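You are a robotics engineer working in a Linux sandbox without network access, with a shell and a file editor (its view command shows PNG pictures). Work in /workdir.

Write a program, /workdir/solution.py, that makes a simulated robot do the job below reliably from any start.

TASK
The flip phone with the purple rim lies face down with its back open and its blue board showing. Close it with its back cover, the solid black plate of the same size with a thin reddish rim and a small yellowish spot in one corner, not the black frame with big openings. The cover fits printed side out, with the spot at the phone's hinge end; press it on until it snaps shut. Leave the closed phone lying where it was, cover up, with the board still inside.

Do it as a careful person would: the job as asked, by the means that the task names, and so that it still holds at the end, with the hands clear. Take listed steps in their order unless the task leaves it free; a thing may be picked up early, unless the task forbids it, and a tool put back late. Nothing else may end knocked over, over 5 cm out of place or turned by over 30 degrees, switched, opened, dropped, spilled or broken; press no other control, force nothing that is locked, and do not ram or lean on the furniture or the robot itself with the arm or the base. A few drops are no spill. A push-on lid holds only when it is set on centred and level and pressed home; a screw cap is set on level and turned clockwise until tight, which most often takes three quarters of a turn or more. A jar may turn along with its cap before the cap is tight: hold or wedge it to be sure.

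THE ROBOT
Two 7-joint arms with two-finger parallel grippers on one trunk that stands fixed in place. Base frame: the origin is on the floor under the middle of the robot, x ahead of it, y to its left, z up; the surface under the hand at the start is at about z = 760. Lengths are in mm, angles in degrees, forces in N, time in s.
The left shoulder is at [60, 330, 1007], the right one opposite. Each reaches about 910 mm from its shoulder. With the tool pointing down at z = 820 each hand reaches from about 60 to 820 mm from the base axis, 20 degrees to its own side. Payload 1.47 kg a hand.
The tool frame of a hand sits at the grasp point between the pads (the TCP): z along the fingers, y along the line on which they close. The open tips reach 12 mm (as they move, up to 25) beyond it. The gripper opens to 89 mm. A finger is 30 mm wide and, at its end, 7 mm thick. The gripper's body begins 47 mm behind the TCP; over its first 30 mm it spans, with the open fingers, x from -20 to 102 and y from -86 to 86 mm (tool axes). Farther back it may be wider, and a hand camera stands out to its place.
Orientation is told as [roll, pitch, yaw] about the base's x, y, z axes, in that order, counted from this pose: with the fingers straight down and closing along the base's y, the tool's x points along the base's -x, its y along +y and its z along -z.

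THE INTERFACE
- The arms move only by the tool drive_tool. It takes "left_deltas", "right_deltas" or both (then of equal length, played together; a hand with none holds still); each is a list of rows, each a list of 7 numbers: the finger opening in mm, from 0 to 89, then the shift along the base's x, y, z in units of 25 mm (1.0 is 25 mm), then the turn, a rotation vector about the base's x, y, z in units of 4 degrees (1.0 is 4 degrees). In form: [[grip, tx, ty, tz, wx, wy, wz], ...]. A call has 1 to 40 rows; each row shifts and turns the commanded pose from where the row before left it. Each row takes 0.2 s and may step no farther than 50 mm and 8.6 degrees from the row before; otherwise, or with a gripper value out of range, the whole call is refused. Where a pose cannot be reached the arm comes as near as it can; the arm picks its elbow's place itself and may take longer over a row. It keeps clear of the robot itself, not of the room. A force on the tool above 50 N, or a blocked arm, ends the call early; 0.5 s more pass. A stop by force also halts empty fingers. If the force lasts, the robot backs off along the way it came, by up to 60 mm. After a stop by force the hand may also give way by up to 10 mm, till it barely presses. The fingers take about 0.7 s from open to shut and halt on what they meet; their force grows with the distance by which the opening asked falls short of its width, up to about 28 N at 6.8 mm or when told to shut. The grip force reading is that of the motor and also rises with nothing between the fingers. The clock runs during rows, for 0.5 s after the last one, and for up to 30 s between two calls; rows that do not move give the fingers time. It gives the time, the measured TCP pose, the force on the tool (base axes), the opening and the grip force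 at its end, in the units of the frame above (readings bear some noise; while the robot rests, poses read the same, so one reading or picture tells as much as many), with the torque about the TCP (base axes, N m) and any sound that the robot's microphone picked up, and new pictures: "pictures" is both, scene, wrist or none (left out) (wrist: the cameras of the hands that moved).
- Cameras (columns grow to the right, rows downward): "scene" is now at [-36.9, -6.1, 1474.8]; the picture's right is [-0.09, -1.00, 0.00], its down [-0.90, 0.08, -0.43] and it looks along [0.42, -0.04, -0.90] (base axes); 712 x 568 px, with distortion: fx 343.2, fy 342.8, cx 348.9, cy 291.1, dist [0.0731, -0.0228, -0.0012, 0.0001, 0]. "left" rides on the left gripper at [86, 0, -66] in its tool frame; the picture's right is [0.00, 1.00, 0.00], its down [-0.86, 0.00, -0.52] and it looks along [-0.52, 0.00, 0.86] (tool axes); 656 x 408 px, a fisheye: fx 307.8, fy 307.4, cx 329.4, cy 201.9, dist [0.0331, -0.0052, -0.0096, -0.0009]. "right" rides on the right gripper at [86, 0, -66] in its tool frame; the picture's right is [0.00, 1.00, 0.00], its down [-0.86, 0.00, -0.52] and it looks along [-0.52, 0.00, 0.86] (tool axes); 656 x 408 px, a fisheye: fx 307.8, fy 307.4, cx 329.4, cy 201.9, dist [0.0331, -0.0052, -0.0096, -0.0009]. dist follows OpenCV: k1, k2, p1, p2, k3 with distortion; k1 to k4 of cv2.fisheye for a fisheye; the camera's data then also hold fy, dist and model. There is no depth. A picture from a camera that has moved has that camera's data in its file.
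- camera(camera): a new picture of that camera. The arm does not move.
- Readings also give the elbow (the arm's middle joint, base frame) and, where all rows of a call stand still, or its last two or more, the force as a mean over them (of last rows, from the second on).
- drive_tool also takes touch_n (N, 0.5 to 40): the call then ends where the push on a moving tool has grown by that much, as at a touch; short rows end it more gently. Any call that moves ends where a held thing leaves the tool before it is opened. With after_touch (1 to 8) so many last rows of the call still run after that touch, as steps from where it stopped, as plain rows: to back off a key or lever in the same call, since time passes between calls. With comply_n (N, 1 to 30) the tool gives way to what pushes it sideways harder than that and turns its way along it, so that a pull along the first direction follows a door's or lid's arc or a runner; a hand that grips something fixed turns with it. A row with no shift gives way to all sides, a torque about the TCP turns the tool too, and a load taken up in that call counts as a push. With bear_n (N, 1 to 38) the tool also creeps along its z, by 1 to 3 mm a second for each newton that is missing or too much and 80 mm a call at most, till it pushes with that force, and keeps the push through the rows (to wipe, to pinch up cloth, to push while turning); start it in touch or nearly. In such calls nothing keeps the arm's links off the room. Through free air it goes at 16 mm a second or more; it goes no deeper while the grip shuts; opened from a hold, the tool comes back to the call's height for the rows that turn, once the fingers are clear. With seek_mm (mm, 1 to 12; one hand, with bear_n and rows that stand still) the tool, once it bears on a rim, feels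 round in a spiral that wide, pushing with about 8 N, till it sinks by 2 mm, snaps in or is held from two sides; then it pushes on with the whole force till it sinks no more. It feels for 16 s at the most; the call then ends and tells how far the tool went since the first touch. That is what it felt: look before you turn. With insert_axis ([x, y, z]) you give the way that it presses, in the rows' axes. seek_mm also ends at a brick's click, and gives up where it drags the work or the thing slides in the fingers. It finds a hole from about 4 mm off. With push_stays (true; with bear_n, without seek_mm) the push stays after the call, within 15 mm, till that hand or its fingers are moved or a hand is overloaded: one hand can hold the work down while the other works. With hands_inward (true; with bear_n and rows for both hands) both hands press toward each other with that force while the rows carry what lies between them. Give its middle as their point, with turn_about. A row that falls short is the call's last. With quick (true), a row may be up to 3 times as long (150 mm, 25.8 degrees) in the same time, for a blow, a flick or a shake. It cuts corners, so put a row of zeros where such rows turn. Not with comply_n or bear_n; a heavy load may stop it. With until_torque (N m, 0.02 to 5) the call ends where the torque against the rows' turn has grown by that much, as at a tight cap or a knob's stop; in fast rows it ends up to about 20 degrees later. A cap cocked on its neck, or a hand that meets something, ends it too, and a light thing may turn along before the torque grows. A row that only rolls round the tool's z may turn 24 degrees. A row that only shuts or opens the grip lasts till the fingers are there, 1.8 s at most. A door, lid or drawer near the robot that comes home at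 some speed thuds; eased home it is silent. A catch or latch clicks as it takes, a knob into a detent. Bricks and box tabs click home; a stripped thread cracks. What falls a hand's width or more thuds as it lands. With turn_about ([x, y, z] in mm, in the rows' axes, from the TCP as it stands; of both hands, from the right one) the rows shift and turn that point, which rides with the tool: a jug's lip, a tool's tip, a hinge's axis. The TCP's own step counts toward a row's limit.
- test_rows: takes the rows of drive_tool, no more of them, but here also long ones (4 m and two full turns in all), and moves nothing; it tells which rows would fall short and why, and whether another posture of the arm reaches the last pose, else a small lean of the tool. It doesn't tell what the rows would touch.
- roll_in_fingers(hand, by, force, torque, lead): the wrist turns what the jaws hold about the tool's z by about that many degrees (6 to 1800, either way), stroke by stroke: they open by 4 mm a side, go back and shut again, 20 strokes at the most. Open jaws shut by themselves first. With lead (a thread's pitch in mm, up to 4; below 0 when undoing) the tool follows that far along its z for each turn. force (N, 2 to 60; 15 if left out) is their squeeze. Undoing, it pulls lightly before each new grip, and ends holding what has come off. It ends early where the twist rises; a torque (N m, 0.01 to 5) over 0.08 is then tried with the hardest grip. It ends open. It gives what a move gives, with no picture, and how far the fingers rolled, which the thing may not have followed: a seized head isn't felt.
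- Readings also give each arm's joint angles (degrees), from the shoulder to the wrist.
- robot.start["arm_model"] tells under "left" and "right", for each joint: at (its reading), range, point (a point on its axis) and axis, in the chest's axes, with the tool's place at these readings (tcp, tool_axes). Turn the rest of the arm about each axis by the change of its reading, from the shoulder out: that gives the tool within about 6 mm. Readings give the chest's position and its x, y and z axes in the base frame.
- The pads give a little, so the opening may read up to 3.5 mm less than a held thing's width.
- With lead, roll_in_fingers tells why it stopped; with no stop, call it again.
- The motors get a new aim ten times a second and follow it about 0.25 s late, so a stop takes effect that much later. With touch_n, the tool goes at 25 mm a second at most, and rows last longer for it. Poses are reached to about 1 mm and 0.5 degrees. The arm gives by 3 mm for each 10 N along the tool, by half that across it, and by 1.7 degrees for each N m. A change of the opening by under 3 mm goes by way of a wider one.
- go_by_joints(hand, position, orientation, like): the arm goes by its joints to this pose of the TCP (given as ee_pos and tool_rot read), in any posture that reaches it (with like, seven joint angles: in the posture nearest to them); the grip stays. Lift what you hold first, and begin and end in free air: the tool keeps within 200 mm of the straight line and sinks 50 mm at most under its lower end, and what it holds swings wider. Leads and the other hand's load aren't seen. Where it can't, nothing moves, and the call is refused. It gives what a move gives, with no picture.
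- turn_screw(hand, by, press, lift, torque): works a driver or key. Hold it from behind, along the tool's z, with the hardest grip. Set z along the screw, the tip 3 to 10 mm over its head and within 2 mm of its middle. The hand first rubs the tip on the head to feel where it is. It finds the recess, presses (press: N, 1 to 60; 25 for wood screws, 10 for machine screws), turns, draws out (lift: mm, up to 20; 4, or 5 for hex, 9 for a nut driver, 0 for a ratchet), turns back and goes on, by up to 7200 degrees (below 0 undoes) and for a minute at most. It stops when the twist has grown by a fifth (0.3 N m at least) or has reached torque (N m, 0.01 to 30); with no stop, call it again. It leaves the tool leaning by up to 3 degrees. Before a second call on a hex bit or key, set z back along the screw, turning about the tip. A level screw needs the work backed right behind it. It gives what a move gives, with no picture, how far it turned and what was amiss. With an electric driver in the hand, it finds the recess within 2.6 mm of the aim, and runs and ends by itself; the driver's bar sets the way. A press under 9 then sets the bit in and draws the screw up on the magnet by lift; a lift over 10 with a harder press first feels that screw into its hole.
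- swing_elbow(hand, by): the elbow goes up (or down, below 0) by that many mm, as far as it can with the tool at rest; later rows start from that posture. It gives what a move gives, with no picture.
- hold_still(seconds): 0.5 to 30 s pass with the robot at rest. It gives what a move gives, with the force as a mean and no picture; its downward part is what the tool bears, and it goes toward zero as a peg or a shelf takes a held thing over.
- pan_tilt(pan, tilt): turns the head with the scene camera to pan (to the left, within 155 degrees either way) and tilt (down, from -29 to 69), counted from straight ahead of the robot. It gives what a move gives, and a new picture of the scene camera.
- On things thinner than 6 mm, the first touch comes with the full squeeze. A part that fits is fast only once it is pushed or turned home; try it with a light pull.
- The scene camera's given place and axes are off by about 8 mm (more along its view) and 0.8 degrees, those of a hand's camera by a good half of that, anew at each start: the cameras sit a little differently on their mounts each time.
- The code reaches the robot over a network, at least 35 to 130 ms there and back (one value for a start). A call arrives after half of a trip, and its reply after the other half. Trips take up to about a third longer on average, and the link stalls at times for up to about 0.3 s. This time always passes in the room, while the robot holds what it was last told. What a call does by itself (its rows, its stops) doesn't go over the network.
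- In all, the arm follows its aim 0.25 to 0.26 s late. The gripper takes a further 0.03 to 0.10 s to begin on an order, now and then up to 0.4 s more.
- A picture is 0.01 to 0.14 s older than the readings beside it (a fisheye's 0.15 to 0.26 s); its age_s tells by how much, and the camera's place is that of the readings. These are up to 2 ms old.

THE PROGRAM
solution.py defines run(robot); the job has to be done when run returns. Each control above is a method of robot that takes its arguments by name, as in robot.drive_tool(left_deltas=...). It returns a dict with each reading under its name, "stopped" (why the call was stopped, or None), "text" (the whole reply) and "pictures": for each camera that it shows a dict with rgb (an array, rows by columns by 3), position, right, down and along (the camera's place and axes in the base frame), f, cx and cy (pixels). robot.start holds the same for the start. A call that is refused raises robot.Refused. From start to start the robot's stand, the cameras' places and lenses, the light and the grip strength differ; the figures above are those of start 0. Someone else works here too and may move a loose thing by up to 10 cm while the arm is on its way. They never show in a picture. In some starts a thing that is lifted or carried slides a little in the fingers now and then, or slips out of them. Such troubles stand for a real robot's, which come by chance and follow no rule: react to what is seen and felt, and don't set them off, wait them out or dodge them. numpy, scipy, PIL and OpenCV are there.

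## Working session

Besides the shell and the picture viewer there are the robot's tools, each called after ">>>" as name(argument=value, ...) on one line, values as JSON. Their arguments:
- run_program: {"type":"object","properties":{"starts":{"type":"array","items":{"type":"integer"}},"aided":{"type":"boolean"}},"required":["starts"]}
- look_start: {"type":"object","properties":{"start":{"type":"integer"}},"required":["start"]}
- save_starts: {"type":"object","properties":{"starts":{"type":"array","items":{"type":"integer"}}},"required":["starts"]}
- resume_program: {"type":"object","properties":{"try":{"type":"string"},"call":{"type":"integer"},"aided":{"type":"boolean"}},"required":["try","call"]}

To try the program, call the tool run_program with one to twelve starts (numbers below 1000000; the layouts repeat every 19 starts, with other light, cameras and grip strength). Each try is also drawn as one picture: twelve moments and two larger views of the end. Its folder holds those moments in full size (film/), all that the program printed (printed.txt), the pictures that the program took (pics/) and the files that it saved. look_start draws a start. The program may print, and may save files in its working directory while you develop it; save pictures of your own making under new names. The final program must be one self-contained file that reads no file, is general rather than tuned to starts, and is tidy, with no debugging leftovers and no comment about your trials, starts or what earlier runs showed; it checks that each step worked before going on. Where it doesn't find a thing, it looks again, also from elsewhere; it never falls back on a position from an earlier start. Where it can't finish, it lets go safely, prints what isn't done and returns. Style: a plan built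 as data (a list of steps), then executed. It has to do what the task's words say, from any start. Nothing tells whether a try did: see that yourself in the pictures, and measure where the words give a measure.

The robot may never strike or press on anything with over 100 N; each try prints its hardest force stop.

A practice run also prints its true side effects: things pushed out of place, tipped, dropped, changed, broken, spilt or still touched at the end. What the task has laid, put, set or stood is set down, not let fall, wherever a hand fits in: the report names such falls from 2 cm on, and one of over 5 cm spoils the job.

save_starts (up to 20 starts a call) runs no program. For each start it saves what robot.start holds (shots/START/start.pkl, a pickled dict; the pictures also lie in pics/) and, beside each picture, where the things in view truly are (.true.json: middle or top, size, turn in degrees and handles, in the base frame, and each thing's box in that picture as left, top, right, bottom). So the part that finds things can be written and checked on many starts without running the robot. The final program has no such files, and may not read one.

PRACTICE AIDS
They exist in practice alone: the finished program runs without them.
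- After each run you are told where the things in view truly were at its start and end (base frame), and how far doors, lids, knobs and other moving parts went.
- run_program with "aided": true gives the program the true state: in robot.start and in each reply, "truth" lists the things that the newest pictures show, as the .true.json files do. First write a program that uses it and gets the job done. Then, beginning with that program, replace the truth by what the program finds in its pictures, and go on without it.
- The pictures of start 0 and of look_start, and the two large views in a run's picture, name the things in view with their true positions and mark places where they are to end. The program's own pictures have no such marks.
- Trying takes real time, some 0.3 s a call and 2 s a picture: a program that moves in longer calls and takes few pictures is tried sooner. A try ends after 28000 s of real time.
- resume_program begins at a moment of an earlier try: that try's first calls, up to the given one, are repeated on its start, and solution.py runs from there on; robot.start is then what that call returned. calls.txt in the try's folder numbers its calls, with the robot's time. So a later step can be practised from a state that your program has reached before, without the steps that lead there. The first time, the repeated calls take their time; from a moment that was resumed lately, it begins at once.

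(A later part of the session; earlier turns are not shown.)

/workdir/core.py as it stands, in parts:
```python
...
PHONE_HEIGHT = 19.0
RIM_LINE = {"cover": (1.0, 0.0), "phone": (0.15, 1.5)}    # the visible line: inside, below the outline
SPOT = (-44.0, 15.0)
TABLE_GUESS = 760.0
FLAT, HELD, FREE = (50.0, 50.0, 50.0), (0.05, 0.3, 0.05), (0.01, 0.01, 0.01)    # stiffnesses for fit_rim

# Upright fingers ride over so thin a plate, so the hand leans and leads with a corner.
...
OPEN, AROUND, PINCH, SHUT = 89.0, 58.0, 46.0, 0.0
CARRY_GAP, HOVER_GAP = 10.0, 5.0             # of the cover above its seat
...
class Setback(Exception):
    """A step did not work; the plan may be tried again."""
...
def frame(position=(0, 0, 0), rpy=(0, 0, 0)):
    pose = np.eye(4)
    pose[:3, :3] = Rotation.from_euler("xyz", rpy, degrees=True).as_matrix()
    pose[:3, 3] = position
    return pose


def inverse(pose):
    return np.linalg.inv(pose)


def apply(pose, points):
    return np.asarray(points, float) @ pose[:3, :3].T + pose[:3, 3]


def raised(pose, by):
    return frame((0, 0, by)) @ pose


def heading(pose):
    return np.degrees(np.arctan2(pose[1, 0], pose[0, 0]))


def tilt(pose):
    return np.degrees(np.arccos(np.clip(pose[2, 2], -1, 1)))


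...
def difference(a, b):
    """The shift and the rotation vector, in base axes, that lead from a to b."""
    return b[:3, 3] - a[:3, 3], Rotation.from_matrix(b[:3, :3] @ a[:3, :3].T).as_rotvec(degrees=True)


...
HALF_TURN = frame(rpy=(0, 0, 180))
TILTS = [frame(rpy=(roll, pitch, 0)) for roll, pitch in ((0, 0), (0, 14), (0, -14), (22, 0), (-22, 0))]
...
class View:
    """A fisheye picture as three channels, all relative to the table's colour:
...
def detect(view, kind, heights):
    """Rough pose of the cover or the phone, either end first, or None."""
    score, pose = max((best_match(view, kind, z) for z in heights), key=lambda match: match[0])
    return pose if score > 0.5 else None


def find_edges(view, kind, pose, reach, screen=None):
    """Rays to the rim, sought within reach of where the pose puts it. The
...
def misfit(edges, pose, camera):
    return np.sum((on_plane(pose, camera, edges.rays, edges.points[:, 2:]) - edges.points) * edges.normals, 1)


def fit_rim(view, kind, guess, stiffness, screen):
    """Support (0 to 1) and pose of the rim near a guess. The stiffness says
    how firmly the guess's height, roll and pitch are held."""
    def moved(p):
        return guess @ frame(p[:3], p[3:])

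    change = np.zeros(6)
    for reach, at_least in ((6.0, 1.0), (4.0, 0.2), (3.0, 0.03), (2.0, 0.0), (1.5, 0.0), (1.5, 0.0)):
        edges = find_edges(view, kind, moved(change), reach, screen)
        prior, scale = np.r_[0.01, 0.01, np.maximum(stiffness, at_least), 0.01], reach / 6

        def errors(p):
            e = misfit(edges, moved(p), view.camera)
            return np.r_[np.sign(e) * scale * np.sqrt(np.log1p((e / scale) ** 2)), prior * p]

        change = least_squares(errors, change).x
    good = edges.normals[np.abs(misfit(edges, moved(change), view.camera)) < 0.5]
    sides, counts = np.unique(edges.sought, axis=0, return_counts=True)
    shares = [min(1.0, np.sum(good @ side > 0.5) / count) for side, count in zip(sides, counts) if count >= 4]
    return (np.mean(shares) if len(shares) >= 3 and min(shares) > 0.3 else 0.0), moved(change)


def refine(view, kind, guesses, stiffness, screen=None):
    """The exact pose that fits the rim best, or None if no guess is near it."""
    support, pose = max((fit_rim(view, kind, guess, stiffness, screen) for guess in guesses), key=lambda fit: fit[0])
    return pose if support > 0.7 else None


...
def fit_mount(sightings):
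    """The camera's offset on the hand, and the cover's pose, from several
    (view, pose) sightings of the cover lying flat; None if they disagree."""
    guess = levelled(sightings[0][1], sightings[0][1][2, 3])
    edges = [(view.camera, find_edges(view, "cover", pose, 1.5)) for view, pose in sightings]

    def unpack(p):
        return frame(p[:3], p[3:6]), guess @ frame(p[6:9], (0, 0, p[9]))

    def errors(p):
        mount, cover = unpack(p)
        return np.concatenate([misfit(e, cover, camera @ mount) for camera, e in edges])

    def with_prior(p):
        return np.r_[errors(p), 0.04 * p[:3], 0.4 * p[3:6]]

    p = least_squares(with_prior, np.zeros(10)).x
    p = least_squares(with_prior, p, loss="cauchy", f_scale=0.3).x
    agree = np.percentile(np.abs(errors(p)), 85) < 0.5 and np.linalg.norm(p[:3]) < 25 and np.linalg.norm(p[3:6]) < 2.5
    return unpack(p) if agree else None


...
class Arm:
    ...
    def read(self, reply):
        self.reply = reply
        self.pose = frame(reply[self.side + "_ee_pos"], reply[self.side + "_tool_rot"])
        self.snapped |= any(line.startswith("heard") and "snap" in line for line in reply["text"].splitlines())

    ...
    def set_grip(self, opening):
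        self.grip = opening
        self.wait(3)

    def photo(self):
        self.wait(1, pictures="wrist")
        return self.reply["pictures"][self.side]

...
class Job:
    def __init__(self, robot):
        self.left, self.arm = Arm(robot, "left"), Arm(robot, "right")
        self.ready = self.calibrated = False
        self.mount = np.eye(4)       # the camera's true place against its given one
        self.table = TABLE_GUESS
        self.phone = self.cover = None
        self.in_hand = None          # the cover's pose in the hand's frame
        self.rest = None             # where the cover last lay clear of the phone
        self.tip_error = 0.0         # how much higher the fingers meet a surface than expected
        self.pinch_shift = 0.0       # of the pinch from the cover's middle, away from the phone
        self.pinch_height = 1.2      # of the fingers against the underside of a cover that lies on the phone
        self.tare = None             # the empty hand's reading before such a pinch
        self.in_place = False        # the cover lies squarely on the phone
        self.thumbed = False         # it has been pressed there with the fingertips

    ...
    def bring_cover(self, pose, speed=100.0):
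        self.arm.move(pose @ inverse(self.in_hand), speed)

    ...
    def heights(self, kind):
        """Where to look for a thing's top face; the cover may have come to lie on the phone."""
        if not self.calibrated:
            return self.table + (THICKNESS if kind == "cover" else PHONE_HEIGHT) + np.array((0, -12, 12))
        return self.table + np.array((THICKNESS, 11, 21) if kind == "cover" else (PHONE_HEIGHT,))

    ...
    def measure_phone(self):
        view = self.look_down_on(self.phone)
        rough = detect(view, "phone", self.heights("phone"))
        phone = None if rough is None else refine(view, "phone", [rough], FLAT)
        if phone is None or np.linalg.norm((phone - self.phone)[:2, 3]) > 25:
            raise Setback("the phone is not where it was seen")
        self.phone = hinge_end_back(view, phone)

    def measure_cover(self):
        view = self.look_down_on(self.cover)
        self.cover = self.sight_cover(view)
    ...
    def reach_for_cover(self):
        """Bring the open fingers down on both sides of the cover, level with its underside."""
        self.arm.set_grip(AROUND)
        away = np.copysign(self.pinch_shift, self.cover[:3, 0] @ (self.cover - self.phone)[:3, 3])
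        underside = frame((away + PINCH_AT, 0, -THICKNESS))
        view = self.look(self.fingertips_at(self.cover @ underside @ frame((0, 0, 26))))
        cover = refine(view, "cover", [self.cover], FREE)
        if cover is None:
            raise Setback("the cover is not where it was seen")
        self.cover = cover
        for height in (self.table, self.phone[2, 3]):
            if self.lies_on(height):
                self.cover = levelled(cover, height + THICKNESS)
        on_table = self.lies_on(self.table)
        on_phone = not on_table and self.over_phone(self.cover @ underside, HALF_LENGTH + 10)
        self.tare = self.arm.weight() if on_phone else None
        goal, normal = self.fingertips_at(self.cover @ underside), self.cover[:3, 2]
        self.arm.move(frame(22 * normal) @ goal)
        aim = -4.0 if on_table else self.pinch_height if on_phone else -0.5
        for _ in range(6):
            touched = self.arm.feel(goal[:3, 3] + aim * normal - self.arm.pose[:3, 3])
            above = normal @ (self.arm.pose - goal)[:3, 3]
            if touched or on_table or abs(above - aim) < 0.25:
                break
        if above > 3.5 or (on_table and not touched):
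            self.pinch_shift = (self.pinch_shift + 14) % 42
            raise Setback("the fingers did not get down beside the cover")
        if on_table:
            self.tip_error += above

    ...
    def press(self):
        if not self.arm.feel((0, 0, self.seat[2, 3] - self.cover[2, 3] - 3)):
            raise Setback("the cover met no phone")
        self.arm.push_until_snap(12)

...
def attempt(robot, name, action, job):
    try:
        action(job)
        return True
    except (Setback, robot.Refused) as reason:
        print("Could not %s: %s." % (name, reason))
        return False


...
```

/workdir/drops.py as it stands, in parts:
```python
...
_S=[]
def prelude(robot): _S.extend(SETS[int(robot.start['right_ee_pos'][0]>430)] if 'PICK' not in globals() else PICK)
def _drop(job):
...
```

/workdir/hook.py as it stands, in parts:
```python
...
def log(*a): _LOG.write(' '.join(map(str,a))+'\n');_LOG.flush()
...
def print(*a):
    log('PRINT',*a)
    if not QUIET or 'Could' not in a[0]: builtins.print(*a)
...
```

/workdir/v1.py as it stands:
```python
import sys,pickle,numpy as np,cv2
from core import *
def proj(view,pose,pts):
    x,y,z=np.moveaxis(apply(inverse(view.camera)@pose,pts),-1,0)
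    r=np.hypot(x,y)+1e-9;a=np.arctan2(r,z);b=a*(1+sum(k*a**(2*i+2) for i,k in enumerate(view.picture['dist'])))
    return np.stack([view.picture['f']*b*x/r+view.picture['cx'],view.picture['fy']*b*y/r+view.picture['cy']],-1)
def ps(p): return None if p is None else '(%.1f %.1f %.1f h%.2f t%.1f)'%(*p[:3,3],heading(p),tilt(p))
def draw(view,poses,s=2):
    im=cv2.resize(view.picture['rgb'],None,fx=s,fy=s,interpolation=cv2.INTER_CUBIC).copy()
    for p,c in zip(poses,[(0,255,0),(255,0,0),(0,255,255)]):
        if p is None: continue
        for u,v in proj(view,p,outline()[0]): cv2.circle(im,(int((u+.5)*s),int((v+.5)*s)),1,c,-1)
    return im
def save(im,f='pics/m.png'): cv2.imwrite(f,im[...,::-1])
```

```bash
cd /workdir; cat > t10.py <<'E'
from v1 import *
import glob
np.set_printoptions(precision=2,suppress=True,linewidth=200)
for r in sorted(glob.glob(sys.argv[1])):
    D=pickle.load(open(r+'/data.pkl','rb'))
    S=[];sup=[]
    for d in D:
        if d['tag']=='calibrate':
            v=View(d['pic'],np.eye(4));g=detect(v,'cover',761.5+np.array((0,-12,12)));s,p=max((fit_rim(v,'cover',g@T,FREE,None) for T in TILTS),key=lambda f:f[0])
            if p[0,0]<0:p=p@HALF_TURN
            S.append((v,p));sup.append(s)
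    m,c=fit_mount(S)
    res=[np.std(misfit(find_edges(v,'cover',p,1.5),c,v.camera@m)) for v,p in S]
    print(r[5:],m[:3,3],Rotation.from_matrix(m[:3,:3]).as_rotvec(degrees=True),ps(c),np.array(res),np.array([heading(p) for v,p in S]),np.array(sup))
E
OMP_NUM_THREADS=1 python3 t10.py 'runs/01[2345]_*'
```

```text
012_start0 [-0.76 -1.33 -4.55] [-0.02  0.04 -0.06] (429.9 -80.3 760.6 h0.30 t0.0) [0.09 0.09 0.1 ] [0.16 0.15 0.35] [1.   1.   0.97]
012_start13 [-0.06 -1.66  2.28] [-0.46  0.68  0.56] (379.5 -130.0 761.5 h-0.07 t0.0) [0.08 0.1  0.09] [0.59 0.14 0.31] [1. 1. 1.]
012_start5 [-0.04  1.41  2.02] [-0.2   0.58 -0.83] (379.9 -80.5 760.5 h0.71 t0.0) [0.09 0.06 0.11] [-0.1  -0.31 -0.08] [1.   1.   0.96]
012_start6 [ -0.4   -2.3  -11.75] [0.31 0.03 0.57] (430.6 -79.7 761.6 h-0.37 t0.0) [0.07 0.08 0.07] [0.23 0.04 0.23] [1. 1. 1.]
013_start10 [ 4.77  0.55 -0.19] [ 0.28 -0.05 -0.73] (379.5 -130.1 761.2 h0.08 t0.0) [0.06 0.05 0.1 ] [-0.64 -0.65 -0.48] [1.   1.   0.94]
013_start12 [ 0.14 -0.02 -9.37] [0.17 0.17 0.79] (429.9 -79.6 761.4 h-0.77 t0.0) [0.1  0.1  0.09] [ 0.1  -0.19 -0.03] [1.   1.   0.98]
013_start14 [4.73 0.7  0.6 ] [ 0.43  0.22 -0.12] (379.5 -79.9 760.6 h-0.08 t0.0) [0.08 0.08 0.07] [-0.16 -0.35 -0.18] [1. 1. 1.]
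013_start15 [ 0.44  0.5  -1.18] [-0.21  0.48 -0.35] (379.9 -129.4 760.7 h0.45 t0.0) [0.08 0.06 0.08] [ 0.13 -0.1   0.07] [1.   1.   0.98]
013_start16 [ -1.61   1.41 -17.36] [0.12 0.31 0.19] (380.2 -79.6 761.0 h0.18 t0.0) [0.09 0.09 0.07] [0.5  0.07 0.29] [1. 1. 1.]
013_start17 [-0.7   2.3  -0.31] [ 0.27  0.68 -0.3 ] (380.3 -79.9 760.8 h0.45 t0.0) [0.09 0.08 0.08] [ 0.21 -0.11  0.08] [1. 1. 1.]
013_start18 [-0.39 -1.18 -3.15] [ 0.05 -0.09  1.36] (380.3 -80.3 760.9 h-1.22 t0.0) [0.1  0.08 0.08] [ 0.24 -0.06  0.13] [1.   1.   0.98]
013_start19 [-4.01  1.04 -6.27] [ 0.16 -0.45  0.31] (430.2 -79.3 761.6 h-0.40 t0.0) [0.08 0.09 0.1 ] [-0.16 -0.08  0.11] [1.   1.   0.98]
013_start20 [3.89 1.99 0.84] [-0.52  0.69 -0.56] (380.3 -130.4 761.2 h0.94 t0.0) [0.08 0.08 0.1 ] [0.46 0.11 0.28] [1. 1. 1.]
013_start21 [2.29 1.49 0.55] [-0.28  0.31 -1.35] (379.7 -80.5 760.9 h1.09 t0.0) [0.07 0.08 0.08] [-0.24 -0.36 -0.17] [1. 1. 1.]
013_start22 [5.87 5.05 6.67] [-0.45  0.23 -0.98] (430.2 -80.0 760.6 h0.76 t0.0) [0.1  0.08 0.09] [-0.24 -0.32 -0.14] [1. 1. 1.]
013_start23 [3.57 1.34 0.11] [-0.18  0.49 -0.2 ] (379.7 -129.6 760.8 h0.25 t0.0) [0.08 0.08 0.09] [ 0.11 -0.16  0.02] [1.   1.   0.99]
014_start1 [-3.91  2.35  8.6 ] [0.23 0.15 0.01] (380.3 -129.7 761.0 h-0.09 t0.0) [0.08 0.08 0.08] [-0.07 -0.23 -0.05] [1. 1. 1.]
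014_start2 [-2.52 -2.07  1.52] [ 0.35 -0.01  0.29] (379.4 -80.2 760.7 h0.22 t0.0) [0.08 0.09 0.07] [0.55 0.38 0.56] [1. 1. 1.]
015_start1 [-5.41  2.41  8.52] [ 0.2   0.72 -0.97] (380.2 -129.9 760.9 h0.94 t0.0) [0.11 0.06 0.11] [-0.01 -0.24 -0.04] [1.   1.   0.97]
```

```bash
cd /workdir; python3 - <<'E'
s=open('core.py').read()
s=s.replace("np.r_[0.01, 0.01, np.maximum(stiffness, at_least), 0.01]","np.r_[0.01, 0.01, np.maximum(stiffness, (at_least / 10, at_least, at_least)), 0.01]")
s=s.replace("return np.r_[errors(p), 0.04 * p[:3], 0.4 * p[3:6]]","return np.r_[errors(p), PRIOR * p[:6]]")
s=s.replace('''    p = least_squares(with_prior, p, loss="cauchy", f_scale=0.3).x
''','')
s=s.replace('''    def errors(p):
        mount, cover = unpack(p)''','''    def errors(p):
        mount, cover = unpack(p)''')
s=s.replace("return np.r_[errors(p), PRIOR * p[:6]]","return np.r_[softened(errors(p), 0.5), PRIOR * p[:6]]")
s=s.replace('''            e = misfit(edges, moved(p), view.camera)
            return np.r_[np.sign(e) * scale * np.sqrt(np.log1p((e / scale) ** 2)), prior * p]
''','''            return np.r_[softened(misfit(edges, moved(p), view.camera), reach / 6), prior * p]
''').replace("prior, scale = np.r_[0.01, 0.01, np.maximum(stiffness, (at_least / 10, at_least, at_least)), 0.01], reach / 6","prior = np.r_[0.01, 0.01, np.maximum(stiffness, (at_least / 10, at_least, at_least)), 0.01]")
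s=s.replace('''def fit_rim(''','''def softened(errors, scale):
    """Errors with those beyond the scale counting for little."""
    return np.sign(errors) * scale * np.sqrt(np.log1p((errors / scale) ** 2))


def fit_rim(''')
s=s.replace("TABLE_GUESS = 760.0\n","TABLE_GUESS = 760.0\nPRIOR = np.array((0.3, 0.3, 0.1, 3.0, 3.0, 3.0))\n")
open('core.py','w').write(s)
E
cat > t11.py <<'E'
from v1 import *
import glob,core
np.set_printoptions(precision=2,suppress=True,linewidth=200)
runs=[]
for r in sorted(glob.glob('runs/01[2345]_*')):
    D=pickle.load(open(r+'/data.pkl','rb'))
    S=[]
    for d in D:
        if d['tag']=='calibrate':
            v=View(d['pic'],np.eye(4));g=detect(v,'cover',[761.5]);s,p=fit_rim(v,'cover',g,FREE,None)
            if s<.9: print('weak',r,s)
            if p[0,0]<0:p=p@HALF_TURN
            S.append((v,p))
    first=lambda *t:[x for x in D if x['tag'] in t][0]
    runs.append((S,first('measure_phone'),first('pinch','reach_for_cover'),first('carry') if 'start1' not in r[-6:] and not r.endswith(('12','14')) else None,first('line_up') if 'start1' not in r[-6:] and not r.endswith(('12','14')) else None,D[0]['truth']))
for pr in [(.04,.04,.04,.4,.4,.4),(.1,.1,.05,1,1,2),(.1,.1,.05,1,1,5),(.3,.3,.1,3,3,3),(.2,.2,.05,3,3,6),(.5,.5,.25,5,5,5),(.05,.05,.03,5,5,10)]:
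    core.PRIOR=np.array(pr);A=[];B=[]
    for S,mp,rc,ca,lu,T in runs:
        m,c=fit_mount(S);table=c[2,3]-1.5
        P=np.array(T['flip phone']['centre'][:2]);C=np.array(T['phone back cover']['centre'][:2])
        ph=refine(View(mp['pic'],m),'phone',[frame((*P,table+19))],FLAT)
        cv=refine(View(rc['pic'],m),'cover',[c],FREE)
        A.append(np.r_[table-760,ph[:2,3]-P,heading(ph),cv[:2,3]-C,cv[2,3]-c[2,3],heading(cv),tilt(cv),(ph[:2,3]-P)-(cv[:2,3]-C),heading(ph)-heading(cv)])
        if ca:
            v=View(ca['pic'],m);h=refine(v,'cover',[frame((*(P-(60,0)),table+30.5))],HELD);pk=refine(v,'phone',[ph],FLAT,h)
            B.append(np.r_[(pk-ph)[:2,3],heading(pk)-heading(ph)])
    A=np.array(A);B=np.array(B)
    print(pr);print('  mean',A.mean(0),B.mean(0));print('  std ',A.std(0),B.std(0))
print('table | phone x y h | cover x y dz h tilt | rel x y h || peek-full x y h')
E
OMP_NUM_THREADS=1 python3 t11.py
```

```text
weak runs/012_start6 0.0Traceback (most recent call last):
  File "/workdir/t11.py", line 10, in <module>
    v=View(d['pic'],np.eye(4));g=detect(v,'cover',[761.5]);s,p=fit_rim(v,'cover',g,FREE,None)
                                                               ~~~~~~~^^^^^^^^^^^^^^^^^^^^^^^
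  File "/workdir/core.py", line 242, in fit_rim
    edges = find_edges(view, kind, moved(change), reach, screen)
                                   ~~~~~^^^^^^^^
  File "/workdir/core.py", line 238, in moved
    return guess @ frame(p[:3], p[3:])
           ~~~~~~^~~~~~~~~~~~~~~~~~~~~
ValueError: matmul: Input operand 0 does not have enough dimensions (has 0, gufunc core with signature (n?,k),(k,m?)->(n?,m?) requires 1)
```

```bash
cd /workdir; sed -i 's/np.array((0, -12, 12))/np.arange(-20, 21, 10)/; s/np.linalg.norm(p\[:3\]) < 25/np.linalg.norm(p[:3]) < 35/' core.py; sed -i "s/detect(v,'cover',\[761.5\])/detect(v,'cover',761.5+np.arange(-20,21,10))/" t11.py; OMP_NUM_THREADS=1 python3 t11.py
```

```text
(0.04, 0.04, 0.04, 0.4, 0.4, 0.4)
  mean [-0.54 -0.26  0.04  0.13  0.06  0.02  0.25  0.16  0.58 -0.32  0.02 -0.03] [-0.04  0.12  0.13]
  std  [0.34 0.36 0.44 0.47 0.36 0.49 0.13 0.48 0.16 0.15 0.22 0.07] [0.17 0.43 0.09]Traceback (most recent call last):
  File "/workdir/t11.py", line 23, in <module>
    A.append(np.r_[table-760,ph[:2,3]-P,heading(ph),cv[:2,3]-C,cv[2,3]-c[2,3],heading(cv),tilt(cv),(ph[:2,3]-P)-(cv[:2,3]-C),heading(ph)-heading(cv)])
                             ~~^^^^^^
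TypeError: 'NoneType' object is not subscriptable
```

```bash
cd /workdir; cat > t12.py <<'E'
from v1 import *
import glob,core
np.set_printoptions(precision=2,suppress=True,linewidth=200)
dirs=np.array([(1,0,0),(-1,0,0),(0,1,0),(0,-1,0)])
core.PRIOR=np.array((.1,.1,.05,1,1,2))
for r in sorted(glob.glob('runs/01[2345]_*')):
    D=pickle.load(open(r+'/data.pkl','rb'))
    S=[]
    for d in D:
        if d['tag']=='calibrate':
            v=View(d['pic'],np.eye(4));g=detect(v,'cover',761.5+np.arange(-20,21,10));s,p=fit_rim(v,'cover',g,FREE,None)
            if p[0,0]<0:p=p@HALF_TURN
            S.append((v,p))
    m,c=fit_mount(S);table=c[2,3]-1.5
    mp=[x for x in D if x['tag']=='measure_phone'][0];P=D[0]['truth']['flip phone']['centre'][:2]
    v=View(mp['pic'],m);s,p=fit_rim(v,'phone',frame((*P,table+19)),FLAT,None)
    e=find_edges(v,'phone',p,1.5);res=misfit(e,p,v.camera)
    print(r[5:],'%.2f %.2f'%(table,s),ps(p),np.array([np.median(res[e.normals@k>.5]) for k in dirs]),np.array([np.std(res[e.normals@k>.5]) for k in dirs]),[int((e.normals@k>.5).sum()) for k in dirs],apply(inverse(p),v.camera[:3,3]))
E
OMP_NUM_THREADS=1 python3 t12.py
```

```text
012_start0 759.11 1.00 (429.9 99.5 778.1 h0.25 t0.0) [0.06 0.06 0.08 0.1 ] [0.05 0.07 0.06 0.07] [12, 12, 24, 24] [ 43.35   2.9  144.07]
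012_start13 760.19 1.00 (379.4 50.0 779.2 h0.39 t0.0) [0.18 0.21 0.11 0.18] [0.02 0.05 0.07 0.14] [12, 12, 24, 24] [ 43.93   7.24 136.56]
012_start5 759.06 0.98 (379.8 99.7 778.1 h-0.12 t0.0) [0.17 0.39 0.24 0.19] [0.05 0.06 0.1  0.08] [12, 12, 24, 24] [ 44.65   1.53 147.42]
012_start6 760.01 1.00 (430.3 100.2 779.0 h0.18 t0.0) [0.13 0.14 0.16 0.18] [0.05 0.09 0.07 0.09] [12, 12, 24, 24] [ 42.97  -1.29 149.41]
013_start10 759.60 0.70 (379.2 50.5 778.6 h-0.50 t0.0) [0.18 0.51 0.1  0.51] [0.06 0.1  0.06 0.17] [12, 12, 24, 20] [ 39.97   0.23 139.09]
013_start12 759.79 1.00 (429.7 100.2 778.8 h-0.00 t0.0) [0.02 0.07 0.1  0.11] [0.02 0.11 0.08 0.09] [12, 12, 24, 24] [ 41.71  -0.37 146.88]
013_start14 758.93 0.98 (379.2 100.2 777.9 h-0.21 t0.0) [0.17 0.17 0.1  0.15] [0.08 0.07 0.03 0.18] [12, 12, 24, 24] [ 40.37   5.93 138.43]
013_start15 759.25 0.98 (379.7 50.8 778.2 h0.03 t0.0) [0.34 0.26 0.24 0.22] [0.09 0.08 0.1  0.08] [12, 12, 24, 24] [ 41.21   3.39 150.52]
013_start16 759.37 1.00 (380.1 100.2 778.4 h0.19 t0.0) [0.13 0.37 0.15 0.19] [0.05 0.15 0.05 0.08] [12, 12, 24, 24] [ 40.95   1.83 155.92]
013_start17 759.14 1.00 (380.0 100.0 778.1 h0.15 t0.0) [0.11 0.11 0.09 0.14] [0.02 0.05 0.1  0.15] [12, 12, 24, 24] [ 39.79   5.23 139.46]
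013_start18 759.28 0.90 (380.2 99.3 778.3 h-0.13 t0.0) [0.14 0.46 0.17 0.14] [0.02 0.16 0.11 0.11] [12, 12, 24, 24] [ 43.43   2.58 140.63]
013_start19 760.03 1.00 (429.9 100.6 779.0 h-0.12 t0.0) [0.14 0.15 0.1  0.12] [0.04 0.07 0.07 0.09] [12, 12, 24, 24] [ 42.17  -1.35 143.83]
013_start20 759.85 0.99 (380.0 49.4 778.9 h0.40 t0.0) [0.1  0.15 0.07 0.09] [0.04 0.1  0.07 0.16] [12, 12, 24, 23] [ 44.85   2.06 137.51]
013_start21 759.42 1.00 (379.3 100.3 778.4 h-0.15 t0.0) [0.16 0.16 0.08 0.14] [0.04 0.04 0.06 0.21] [12, 12, 24, 24] [ 42.11   5.29 139.03]
013_start22 759.24 0.98 (429.7 100.1 778.2 h-0.14 t0.0) [0.18 0.33 0.09 0.15] [0.05 0.09 0.04 0.11] [12, 12, 24, 24] [ 46.63   4.74 132.8 ]
013_start23 759.30 1.00 (379.2 50.5 778.3 h0.03 t0.0) [0.2  0.22 0.17 0.17] [0.06 0.09 0.06 0.06] [12, 12, 24, 24] [ 42.03   0.57 150.38]
014_start1 759.38 1.00 (380.1 50.4 778.4 h-0.14 t0.0) [0.21 0.22 0.11 0.1 ] [0.03 0.06 0.08 0.09] [12, 12, 24, 24] [ 42.04   1.95 141.94]
014_start2 759.09 1.00 (379.2 99.6 778.1 h0.38 t0.0) [0.13 0.11 0.2  0.12] [0.07 0.07 0.12 0.09] [12, 12, 24, 24] [ 39.68   1.16 148.64]
015_start1 759.38 1.00 (379.9 50.4 778.4 h0.01 t0.0) [0.11 0.13 0.12 0.13] [0.04 0.09 0.07 0.06] [12, 12, 24, 24] [ 43.04   3.76 142.22]
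```

```bash
cd /workdir; python3 - <<'E'
s=open('core.py').read()
def rep(a,b):
    global s
    assert s.count(a)==1,(s.count(a),a)
    s=s.replace(a,b)
rep('''    good = edges.normals[np.abs(misfit(edges, moved(change), view.camera)) < 0.5]
''','''    fits = 1 / (1 + (misfit(edges, moved(change), view.camera) / 0.8) ** 4)
''')
rep("np.sum(good @ side > 0.5) / count","fits @ (edges.normals @ side > 0.5) / count")
rep('"phone": (0.15, 1.5)','"phone": (0.0, 1.5)')
open('core.py','w').write(s)
E
export OMP_NUM_THREADS=1; (python3 t9.py held > /tmp/a.txt 2>&1; python3 t9.py lying >> /tmp/a.txt 2>&1) &  python3 t11.py > /tmp/b.txt 2>&1; wait; cat /tmp/a.txt /tmp/b.txt
```

```text
572 0 15.812771081924438
82 0 30.98262929916382
(0.04, 0.04, 0.04, 0.4, 0.4, 0.4)
  mean [-0.54 -0.29  0.02  0.14  0.06  0.02  0.25  0.16  0.58 -0.35  0.   -0.03] [-0.15  0.14  0.09]
  std  [0.34 0.36 0.44 0.46 0.36 0.49 0.13 0.48 0.16 0.13 0.2  0.05] [0.18 0.42 0.09]
(0.1, 0.1, 0.05, 1, 1, 2)
  mean [-0.56 -0.31  0.08  0.03  0.06  0.08  0.25  0.06  0.59 -0.37  0.   -0.03] [-0.12  0.02  0.1 ]
  std  [0.36 0.36 0.4  0.24 0.36 0.42 0.12 0.25 0.15 0.15 0.17 0.05] [0.18 0.33 0.09]
(0.1, 0.1, 0.05, 1, 1, 5)
  mean [-0.56 -0.31  0.09  0.02  0.06  0.09  0.25  0.05  0.59 -0.38  0.   -0.03] [-0.12  0.01  0.1 ]
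  std  [0.36 0.36 0.41 0.26 0.36 0.44 0.12 0.27 0.16 0.15 0.17 0.05] [0.19 0.35 0.09]
(0.3, 0.3, 0.1, 3, 3, 3)
  mean [-0.59 -0.3   0.03  0.02  0.08  0.02  0.27  0.04  0.58 -0.38  0.01 -0.02] [-0.11 -0.01  0.09]
  std  [0.44 0.37 0.41 0.25 0.38 0.44 0.12 0.26 0.18 0.16 0.17 0.05] [0.18 0.33 0.09]
(0.2, 0.2, 0.05, 3, 3, 6)
  mean [-0.57 -0.31  0.03  0.01  0.07  0.02  0.27  0.04  0.59 -0.38  0.01 -0.02] [-0.1  -0.01  0.09]
  std  [0.45 0.37 0.41 0.26 0.38 0.44 0.12 0.27 0.19 0.16 0.17 0.05] [0.18 0.34 0.09]
(0.5, 0.5, 0.25, 5, 5, 5)
  mean [-0.62 -0.29  0.    0.01  0.09 -0.01  0.27  0.03  0.59 -0.38  0.02 -0.02] [-0.11 -0.02  0.08]
  std  [0.46 0.38 0.42 0.26 0.39 0.45 0.14 0.26 0.2  0.17 0.17 0.05] [0.19 0.33 0.09]
(0.05, 0.05, 0.03, 5, 5, 10)
  mean [-0.56 -0.31 -0.02  0.    0.07 -0.03  0.27  0.03  0.61 -0.38  0.01 -0.02] [-0.09 -0.03  0.08]
  std  [0.49 0.37 0.43 0.26 0.38 0.46 0.13 0.27 0.22 0.17 0.17 0.05] [0.18 0.35 0.09]
table | phone x y h | cover x y dz h tilt | rel x y h || peek-full x y h
```

```bash
cd /workdir; python3 - <<'E'
s=open('core.py').read()
def rep(a,b):
    global s
    assert s.count(a)==1,(s.count(a),a)
    s=s.replace(a,b)
rep('"phone": (0.0, 1.5)','"phone": (0.05, 0.8)')
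rep("PRIOR = np.array((0.3, 0.3, 0.1, 3.0, 3.0, 3.0))\n","")
rep("PRIOR * p[:6]","MOUNT_STIFFNESS * p[:6]")
rep("FLAT, HELD, FREE = (50.0, 50.0, 50.0), (0.05, 0.3, 0.05), (0.01, 0.01, 0.01)    # stiffnesses for fit_rim\n","""
# How firmly a fit keeps its guess: in height, roll and pitch; for the mount, in all six ways.
FLAT, HELD, FREE = (50.0, 50.0, 50.0), (0.05, 0.3, 0.05), (0.01, 0.01, 0.01)
MOUNT_STIFFNESS = np.array((0.1, 0.1, 0.05, 1.5, 1.5, 3.0))
""")
rep('''            raise Setback("the phone is not where it was seen")
        self.phone = phone
''','''            raise Setback("the phone is not where it was seen")
        shift, turn = difference(self.phone, phone)
        if np.linalg.norm(shift) > 1.3 or abs(turn[2]) > 0.6:
            self.phone = phone
''')
rep("self.pinch_height = 1.2 ","self.pinch_height = 0.7 ")
rep("for _ in range(6):\n            touched","for _ in range(8):\n            touched")
rep("abs(above - aim) < 0.25","abs(above - aim) < 0.45")
rep("except (Setback, robot.Refused) as reason","except (Setback, ValueError, robot.Refused) as reason")
open('core.py','w').write(s)
import pickle,glob,json
for k in range(20):
    try:
        st=pickle.load(open('shots/%d/start.pkl'%k,'rb'));t=json.load(open(glob.glob('shots/%d/pics/*scene.true.json'%k)[0]))
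        t=t if isinstance(t,list) else t.get('things',t)
        print(k,st['right_ee_pos'],[x.get('centre') for x in t if x['name']=='flip phone'])
    except Exception as e: print(k,repr(e))
E
```

```text
0 [441.6, -138.5, 994.1] [[430.0, 100.0, 773.0]]
1 [418.4, -197.6, 1029.2] [[380.0, 50.0, 773.0]]
2 [434.9, -158.6, 1055.8] [[380.0, 100.0, 773.0]]
3 [434.5, -160.4, 1051.4] [[430.0, 100.0, 773.0]]
4 [419.3, -195.8, 1013.9] [[380.0, 50.0, 773.0]]
5 [632.1, -197.6, 978.7] [[380.0, 100.0, 773.0]]
6 [461.8, -231.2, 993.7] [[430.0, 100.0, 773.0]]
7 [438.8, -274.0, 999.4] [[380.0, 50.0, 773.0]]
8 [437.8, -150.5, 992.4] [[380.0, 100.0, 773.0]]
9 [440.4, -143.1, 1064.0] [[430.0, 100.0, 773.0]]
10 [388.7, -250.9, 1068.0] [[380.0, 50.0, 773.0]]
11 [459.9, -205.5, 977.5] [[380.0, 100.0, 773.0]]
12 [371.4, -123.5, 1072.9] [[430.0, 100.0, 773.0]]
13 [548.8, -349.6, 1041.0] [[380.0, 50.0, 773.0]]
14 [424.1, -185.7, 1059.3] [[380.0, 100.0, 773.0]]
15 [400.5, -232.2, 1063.1] [[380.0, 50.0, 773.0]]
16 [458.7, -212.6, 1007.3] [[380.0, 100.0, 773.0]]
17 [424.4, -185.1, 1063.5] [[380.0, 100.0, 773.0]]
18 [432.5, -164.6, 1034.1] [[380.0, 100.0, 773.0]]
19 FileNotFoundError(2, 'No such file or directory')
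```

```bash
cd /workdir; cat > drops.py <<'E'
# release the cover at awkward places instead of pressing it on
QUIET=True
A=[(-60,0,0),(-52,0,0),(-45,0,0),(-10,0,0),(-5,3,2),(-30,-6,5),(0,-8,0),(-2,1,0)]
B=[(-100,-180,0),(100,-180,0),(0,-280,0),(0,-80,0),(-70,-250,25),(70,-110,-25),(-70,-110,0),(70,-250,-40)]
C=[(-95,-20,0),(-95,-42,0),(-75,0,0),(-56,1,0),(0,-18,0),(6,0,0),(0,0,0)]
SETS={418:A,419:B,435:C,442:B,439:C,462:A}
_S=[]
def prelude(robot):
    _S.extend(SETS[round(robot.start['right_ee_pos'][0])]);globals()['ROUNDS']=2*len(_S)+4
def _drop(job):
    if not _S: return Job.press(job)
    x,y,h=_S.pop(0);log('=== DROP',x,y,h)
    job.bring_cover(raised(job.seat,CARRY_GAP),40)
    job.bring_cover(raised(job.seat,CARRY_GAP)@frame((x,y,0),(0,0,h)))
    job.arm.set_grip(AROUND);job.arm.photo();raise Setback('dropped on purpose')
_drop.__name__='press'
PLAN=[(n,_drop if a is Job.press else a,c) for n,a,c in PLAN]
E
cat > lg.sh <<'E'
#!/bin/bash
# short log of a run
grep -E "DROP|PRINT|weight|^pinch|thumb|heard|===|^inspect|^press True|force on the tool (went|rose|was)|blocked" $1/log.txt | grep -v "on purpose" | sed -E 's/ph \([^)]*\)//; s/hand \[[^]]*\]//; s/stopped in row.*now l/touch/; s/ t [0-9.]+ / /; s/\.0\b//g; s/inpl False//; s/ +/ /g' | cut -c1-${2:-170}
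E
cat core.py hook.py drops.py > solution.py; python3 -c "import solution"
```

```text
(no output)
```

>>> run_program(starts=[1,4,2], aided=true)

```text
start 1: the program ran to its end; ended at 608 s after 326 calls; force stops 0; side effects: none; picture: runs/016_start1/film.png
truly, at the start (base frame, mm): flip phone middle [380.0, 50.0, 773.0], turned 90.0 degrees; phone main board middle [380.0, 50.0, 774.0], turned 90.0 degrees; flip phone lid middle [380.0, 50.0, 763.0], turned to -0.0 degrees (shut 0.0, open 160.0); parts tray middle [535.0, 150.0, 768.0], turned 90.0 degrees; alcohol spray trigger middle [540.0, 320.0, 940.0], turned to -0.0 degrees (shut 0.0, open 20.0); dead battery tin middle [535.0, 268.0, 777.0], turned 90.0 degrees; phone back cover middle [380.0, -130.0, 761.0], turned 90.0 degrees; alcohol spray middle [540.0, 350.0, 872.0], turned 90.0 degrees; plastic jar middle [678.0, -38.0, 801.0], turned 86.0 degrees; glue tube middle [725.0, 73.0, 782.0], turned 58.0 degrees; folded bubble wrap middle [706.0, 164.0, 768.0], turned 73.0 degrees; radio board middle [708.0, 49.0, 761.0], turned 98.0 degrees; bright round cell middle [759.0, 114.0, 785.0], turned 70.0 degrees; inverter carton middle [630.0, -379.0, 796.0], turned 105.0 degrees; card reader case lid middle [758.0, 125.0, 775.0], turned 117.0 degrees; card reader middle [758.0, 125.0, 765.0], turned 117.0 degrees
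truly, at the end (base frame, mm): flip phone middle [380.0, 49.0, 773.0], turned 92.0 degrees; phone back cover middle [380.0, 49.0, 780.0], turned 92.0 degrees; phone main board middle [381.0, 49.0, 774.0], turned 92.0 degrees; flip phone lid middle [380.0, 49.0, 763.0], turned to -0.0 degrees (shut 0.0, open 160.0); parts tray middle [535.0, 150.0, 768.0], turned 90.0 degrees; alcohol spray trigger middle [540.0, 320.0, 940.0], turned to -0.0 degrees (shut 0.0, open 20.0); dead battery tin middle [535.0, 268.0, 777.0], turned 90.0 degrees; alcohol spray middle [540.0, 350.0, 872.0], turned 90.0 degrees; plastic jar middle [678.0, -38.0, 801.0], turned 86.0 degrees; radio board middle [708.0, 49.0, 761.0], turned 98.0 degrees; glue tube middle [725.0, 73.0, 782.0], turned 58.0 degrees; folded bubble wrap middle [706.0, 164.0, 768.0], turned 73.0 degrees; loudspeaker middle [701.0, -104.0, 773.0], turned 90.0 degrees; bright round cell middle [759.0, 114.0, 785.0], turned 70.0 degrees; card reader case lid middle [758.0, 125.0, 775.0], turned 117.0 degrees; card reader middle [758.0, 125.0, 765.0], turned 117.0 degrees
truly, parts that move: flip phone lid turns from 0 (shut) to 160 (open) degrees: -0 at the start, -0 to 2 on the way, -0 at the end; alcohol spray trigger turns from 0 (shut) to 20 (open) degrees: -0 at the start, -0 to -0 on the way, -0 at the end; battery spring pins slides from 0 (shut) to 3 (open) mm: -0 at the start, -0 to -0 on the way, -0 at the end; display spring pins slides from 0 (shut) to 1 (open) mm: -0 at the start, -0 to -0 on the way, -0 at the end
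The phone is shut.

start 4: the program ran to its end; ended at 537 s after 299 calls; force stops 0; side effects: back cover on the floor; flip phone was pushed out of place; picture: runs/016_start4/film.png
truly, at the start (base frame, mm): flip phone middle [380.0, 50.0, 773.0], turned 90.0 degrees; alcohol spray trigger middle [540.0, 320.0, 940.0], turned to -0.0 degrees (shut 0.0, open 20.0); phone main board middle [380.0, 50.0, 774.0], turned 90.0 degrees; flip phone lid middle [380.0, 50.0, 763.0], turned to -0.0 degrees (shut 0.0, open 160.0); parts tray middle [535.0, 150.0, 768.0], turned 90.0 degrees; phone back cover middle [380.0, -130.0, 761.0], turned 90.0 degrees; dead battery tin middle [535.0, 268.0, 777.0], turned 90.0 degrees; alcohol spray middle [540.0, 350.0, 872.0], turned 90.0 degrees; plastic jar middle [678.0, -38.0, 801.0], turned 86.0 degrees; glue tube middle [725.0, 73.0, 782.0], turned 58.0 degrees; inverter carton middle [630.0, -379.0, 796.0], turned 105.0 degrees; folded bubble wrap middle [706.0, 164.0, 768.0], turned 73.0 degrees; radio board middle [708.0, 49.0, 761.0], turned 98.0 degrees; screen guard pack middle [671.0, -322.0, 763.0], turned 100.0 degrees; navy round cell middle [707.0, -227.0, 769.0], turned 92.0 degrees; bright round cell middle [759.0, 114.0, 785.0], turned 70.0 degrees
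truly, at the end (base frame, mm): flip phone middle [229.0, -1.0, 773.0], turned 89.0 degrees; phone main board middle [230.0, -1.0, 773.0], turned 89.0 degrees; flip phone lid middle [229.0, -1.0, 763.0], turned to -0.0 degrees (shut 0.0, open 160.0); alcohol spray trigger middle [540.0, 320.0, 940.0], turned to -0.0 degrees (shut 0.0, open 20.0); alcohol spray middle [540.0, 350.0, 872.0], turned 90.0 degrees; parts tray middle [535.0, 150.0, 768.0], turned 90.0 degrees; dead battery tin middle [535.0, 268.0, 777.0], turned 90.0 degrees
truly, parts that move: alcohol spray trigger turns from 0 (shut) to 20 (open) degrees: -0 at the start, -0 to -0 on the way, -0 at the end; flip phone lid turns from 0 (shut) to 160 (open) degrees: -0 at the start, -0 to 2.2 on the way, -0 at the end; battery spring pins slides from 0 (shut) to 3 (open) mm: -0 at the start, -0 to -0 on the way, -0 at the end; display spring pins slides from 0 (shut) to 1 (open) mm: -0 at the start, -2.7 to -0 on the way, -0.3 at the end
Not done: the cover is not confirmed shut on the phone.

start 2: the program ran to its end; ended at 492 s after 294 calls; force stops 0; side effects: none; picture: runs/016_start2/film.png
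truly, at the start (base frame, mm): flip phone middle [380.0, 100.0, 773.0], turned 90.0 degrees; alcohol spray trigger middle [540.0, 370.0, 940.0], turned to -0.0 degrees (shut 0.0, open 20.0); parts tray middle [535.0, 200.0, 768.0], turned 90.0 degrees; dead battery tin middle [535.0, 318.0, 777.0], turned 90.0 degrees; phone main board middle [380.0, 100.0, 774.0], turned 90.0 degrees; battery spring pins middle [370.0, 92.0, 775.0], slid to -0.0 (shut 0.0, open 3.0); alcohol spray middle [540.0, 400.0, 872.0], turned 90.0 degrees; flip phone lid middle [380.0, 100.0, 763.0], turned to -0.0 degrees (shut 0.0, open 160.0); folded bubble wrap middle [706.0, 214.0, 768.0], turned 73.0 degrees; plastic jar middle [678.0, 12.0, 801.0], turned 86.0 degrees; glue tube middle [725.0, 123.0, 782.0], turned 58.0 degrees; display spring pins middle [338.0, 100.0, 771.0], slid to -0.0 (shut 0.0, open 1.0); radio board middle [708.0, 99.0, 761.0], turned 98.0 degrees; bright round cell middle [759.0, 164.0, 785.0], turned 70.0 degrees; phone back cover middle [380.0, -80.0, 761.0], turned 90.0 degrees; card reader case lid middle [758.0, 175.0, 775.0], turned 117.0 degrees
truly, at the end (base frame, mm): flip phone middle [380.0, 100.0, 773.0], turned 91.0 degrees; phone back cover middle [289.0, 53.0, 771.0], turned 86.0 degrees; display spring pins middle [338.0, 99.0, 771.0], slid to -0.0 (shut 0.0, open 1.0); battery spring pins middle [370.0, 92.0, 775.0], slid to -0.0 (shut 0.0, open 3.0); phone main board middle [380.0, 100.0, 774.0], turned 91.0 degrees; flip phone lid middle [380.0, 100.0, 763.0], turned to -0.0 degrees (shut 0.0, open 160.0); alcohol spray trigger middle [540.0, 370.0, 940.0], turned to -0.0 degrees (shut 0.0, open 20.0); alcohol spray middle [540.0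, 400.0, 872.0], turned 90.0 degrees; parts tray middle [535.0, 200.0, 768.0], turned 90.0 degrees; dead battery tin middle [535.0, 318.0, 777.0], turned 90.0 degrees; plastic jar middle [678.0, 12.0, 801.0], turned 86.0 degrees
truly, parts that move: alcohol spray trigger turns from 0 (shut) to 20 (open) degrees: -0 at the start, -0 to -0 on the way, -0 at the end; battery spring pins slides from 0 (shut) to 3 (open) mm: -0 at the start, -0 to -0 on the way, -0 at the end; flip phone lid turns from 0 (shut) to 160 (open) degrees: -0 at the start, -0 to -0 on the way, -0 at the end; display spring pins slides from 0 (shut) to 1 (open) mm: -0 at the start, -0 to -0 on the way, -0 at the end
Not done: the cover is not confirmed shut on the phone.
```

```bash
cd /workdir; ./lg.sh runs/016_start4 190 | head -70
```

```text
pinch True cov (380.4 -130.6 760.8 h0.26 t0) w 52 12.6 tip 0.8 J [ 10 1 18 155 -80 12 106] | cover [380, -130, 761] 90 0 phone [380, 50, 773] 90 0
=== DROP -100 -180 0
PRINT Could not reach for the cover: the cover is not where it was seen.
PRINT Could not measure the cover: the cover is not where it was seen.
 weight -0.02
PRINT Could not pinch the cover: the fingers missed the cover.
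pinch False cov (379.6 49.4 779.8 h0.31 t0) w 49.2 0.1 tip 0.8 J [ 37 15 17 131 -55 29 100] | cover [281, -132, 761] 90 0 phone [380, 53, 773] 90 0
PRINT Could not press it home with the fingertips: the fingertips met no cover.
thumb False cov (380.4 51.9 776.4 h0.45 t0.4) w 0.1 16.3 tip 0.8 inpl True J [ 34 17 19 130 -57 30 101] | cover [281, -132, 761] 90 0 phone [380, 52, 773] 90 0
PRINT Could not find the phone and its cover: the phone is nowhere to be seen.
 ! (239.5 -1.9 985.5 h-180.00 t24.9) ['heard: thud'] [-0.4, 0.8, 0.8]
pinch True cov (281 -132.2 760.8 h0.47 t0) w 51.9 12.9 tip 0.8 J [ 7 -18 36 172 -58 8 100] | cover [281, -133, 761] 90 0 phone [229, 0, 773] 90 0
=== DROP 100 -180 0
pinch True cov (330.4 -180.8 760.8 h0.14 t0) w 52.2 12.8 tip 0.6 J [ 10 -11 12 167 -90 7 111] | cover [330, -180, 761] 90 0 phone [229, 0, 773] 90 0
=== DROP 0 -280 0
PRINT Could not press the cover on: the hand did not get to its goal.
pinch True cov (329.6 -181.2 760.8 h-0.13 t0) w 52 12.7 tip 0.9 J [ 102 -71 -84 170 -107 75 99] | cover [329, -181, 761] 90 0 phone [229, 0, 773] 90 0
=== DROP 0 -80 0
 ! (232.4 -79.2 816 h179.30 t24.7) ['heard: thud'] [1, 0.5, -1.1]
 weight -0.03
pinch True cov (225.5 0.9 762.6 h-1.05 t12.4) w 52.5 13.6 tip 0.9 J [155 -53 -90 148 -82 65 125] | cover [230, -79, 790] 89 0 phone [229, -1, 773] 89 0
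 weight 0.53
PRINT Could not lift the cover: the phone came along with the cover.
PRINT Could not measure the cover: the cover is not where it was seen.
PRINT Could not reach for the cover: the cover is not where it was seen.
PRINT Could not measure the cover: the cover is not where it was seen.
PRINT Could not reach for the cover: the cover is not where it was seen.
PRINT Could not measure the cover: the cover is not where it was seen.
PRINT Could not measure the cover: the cover is not where it was seen.
PRINT Could not measure the cover: the cover is not where it was seen.
PRINT Could not measure the cover: the cover is not where it was seen.
PRINT Could not reach for the cover: the cover is not where it was seen.
PRINT Could not measure the cover: the cover is not where it was seen.
PRINT Not done: the cover is not confirmed shut on the phone.
```

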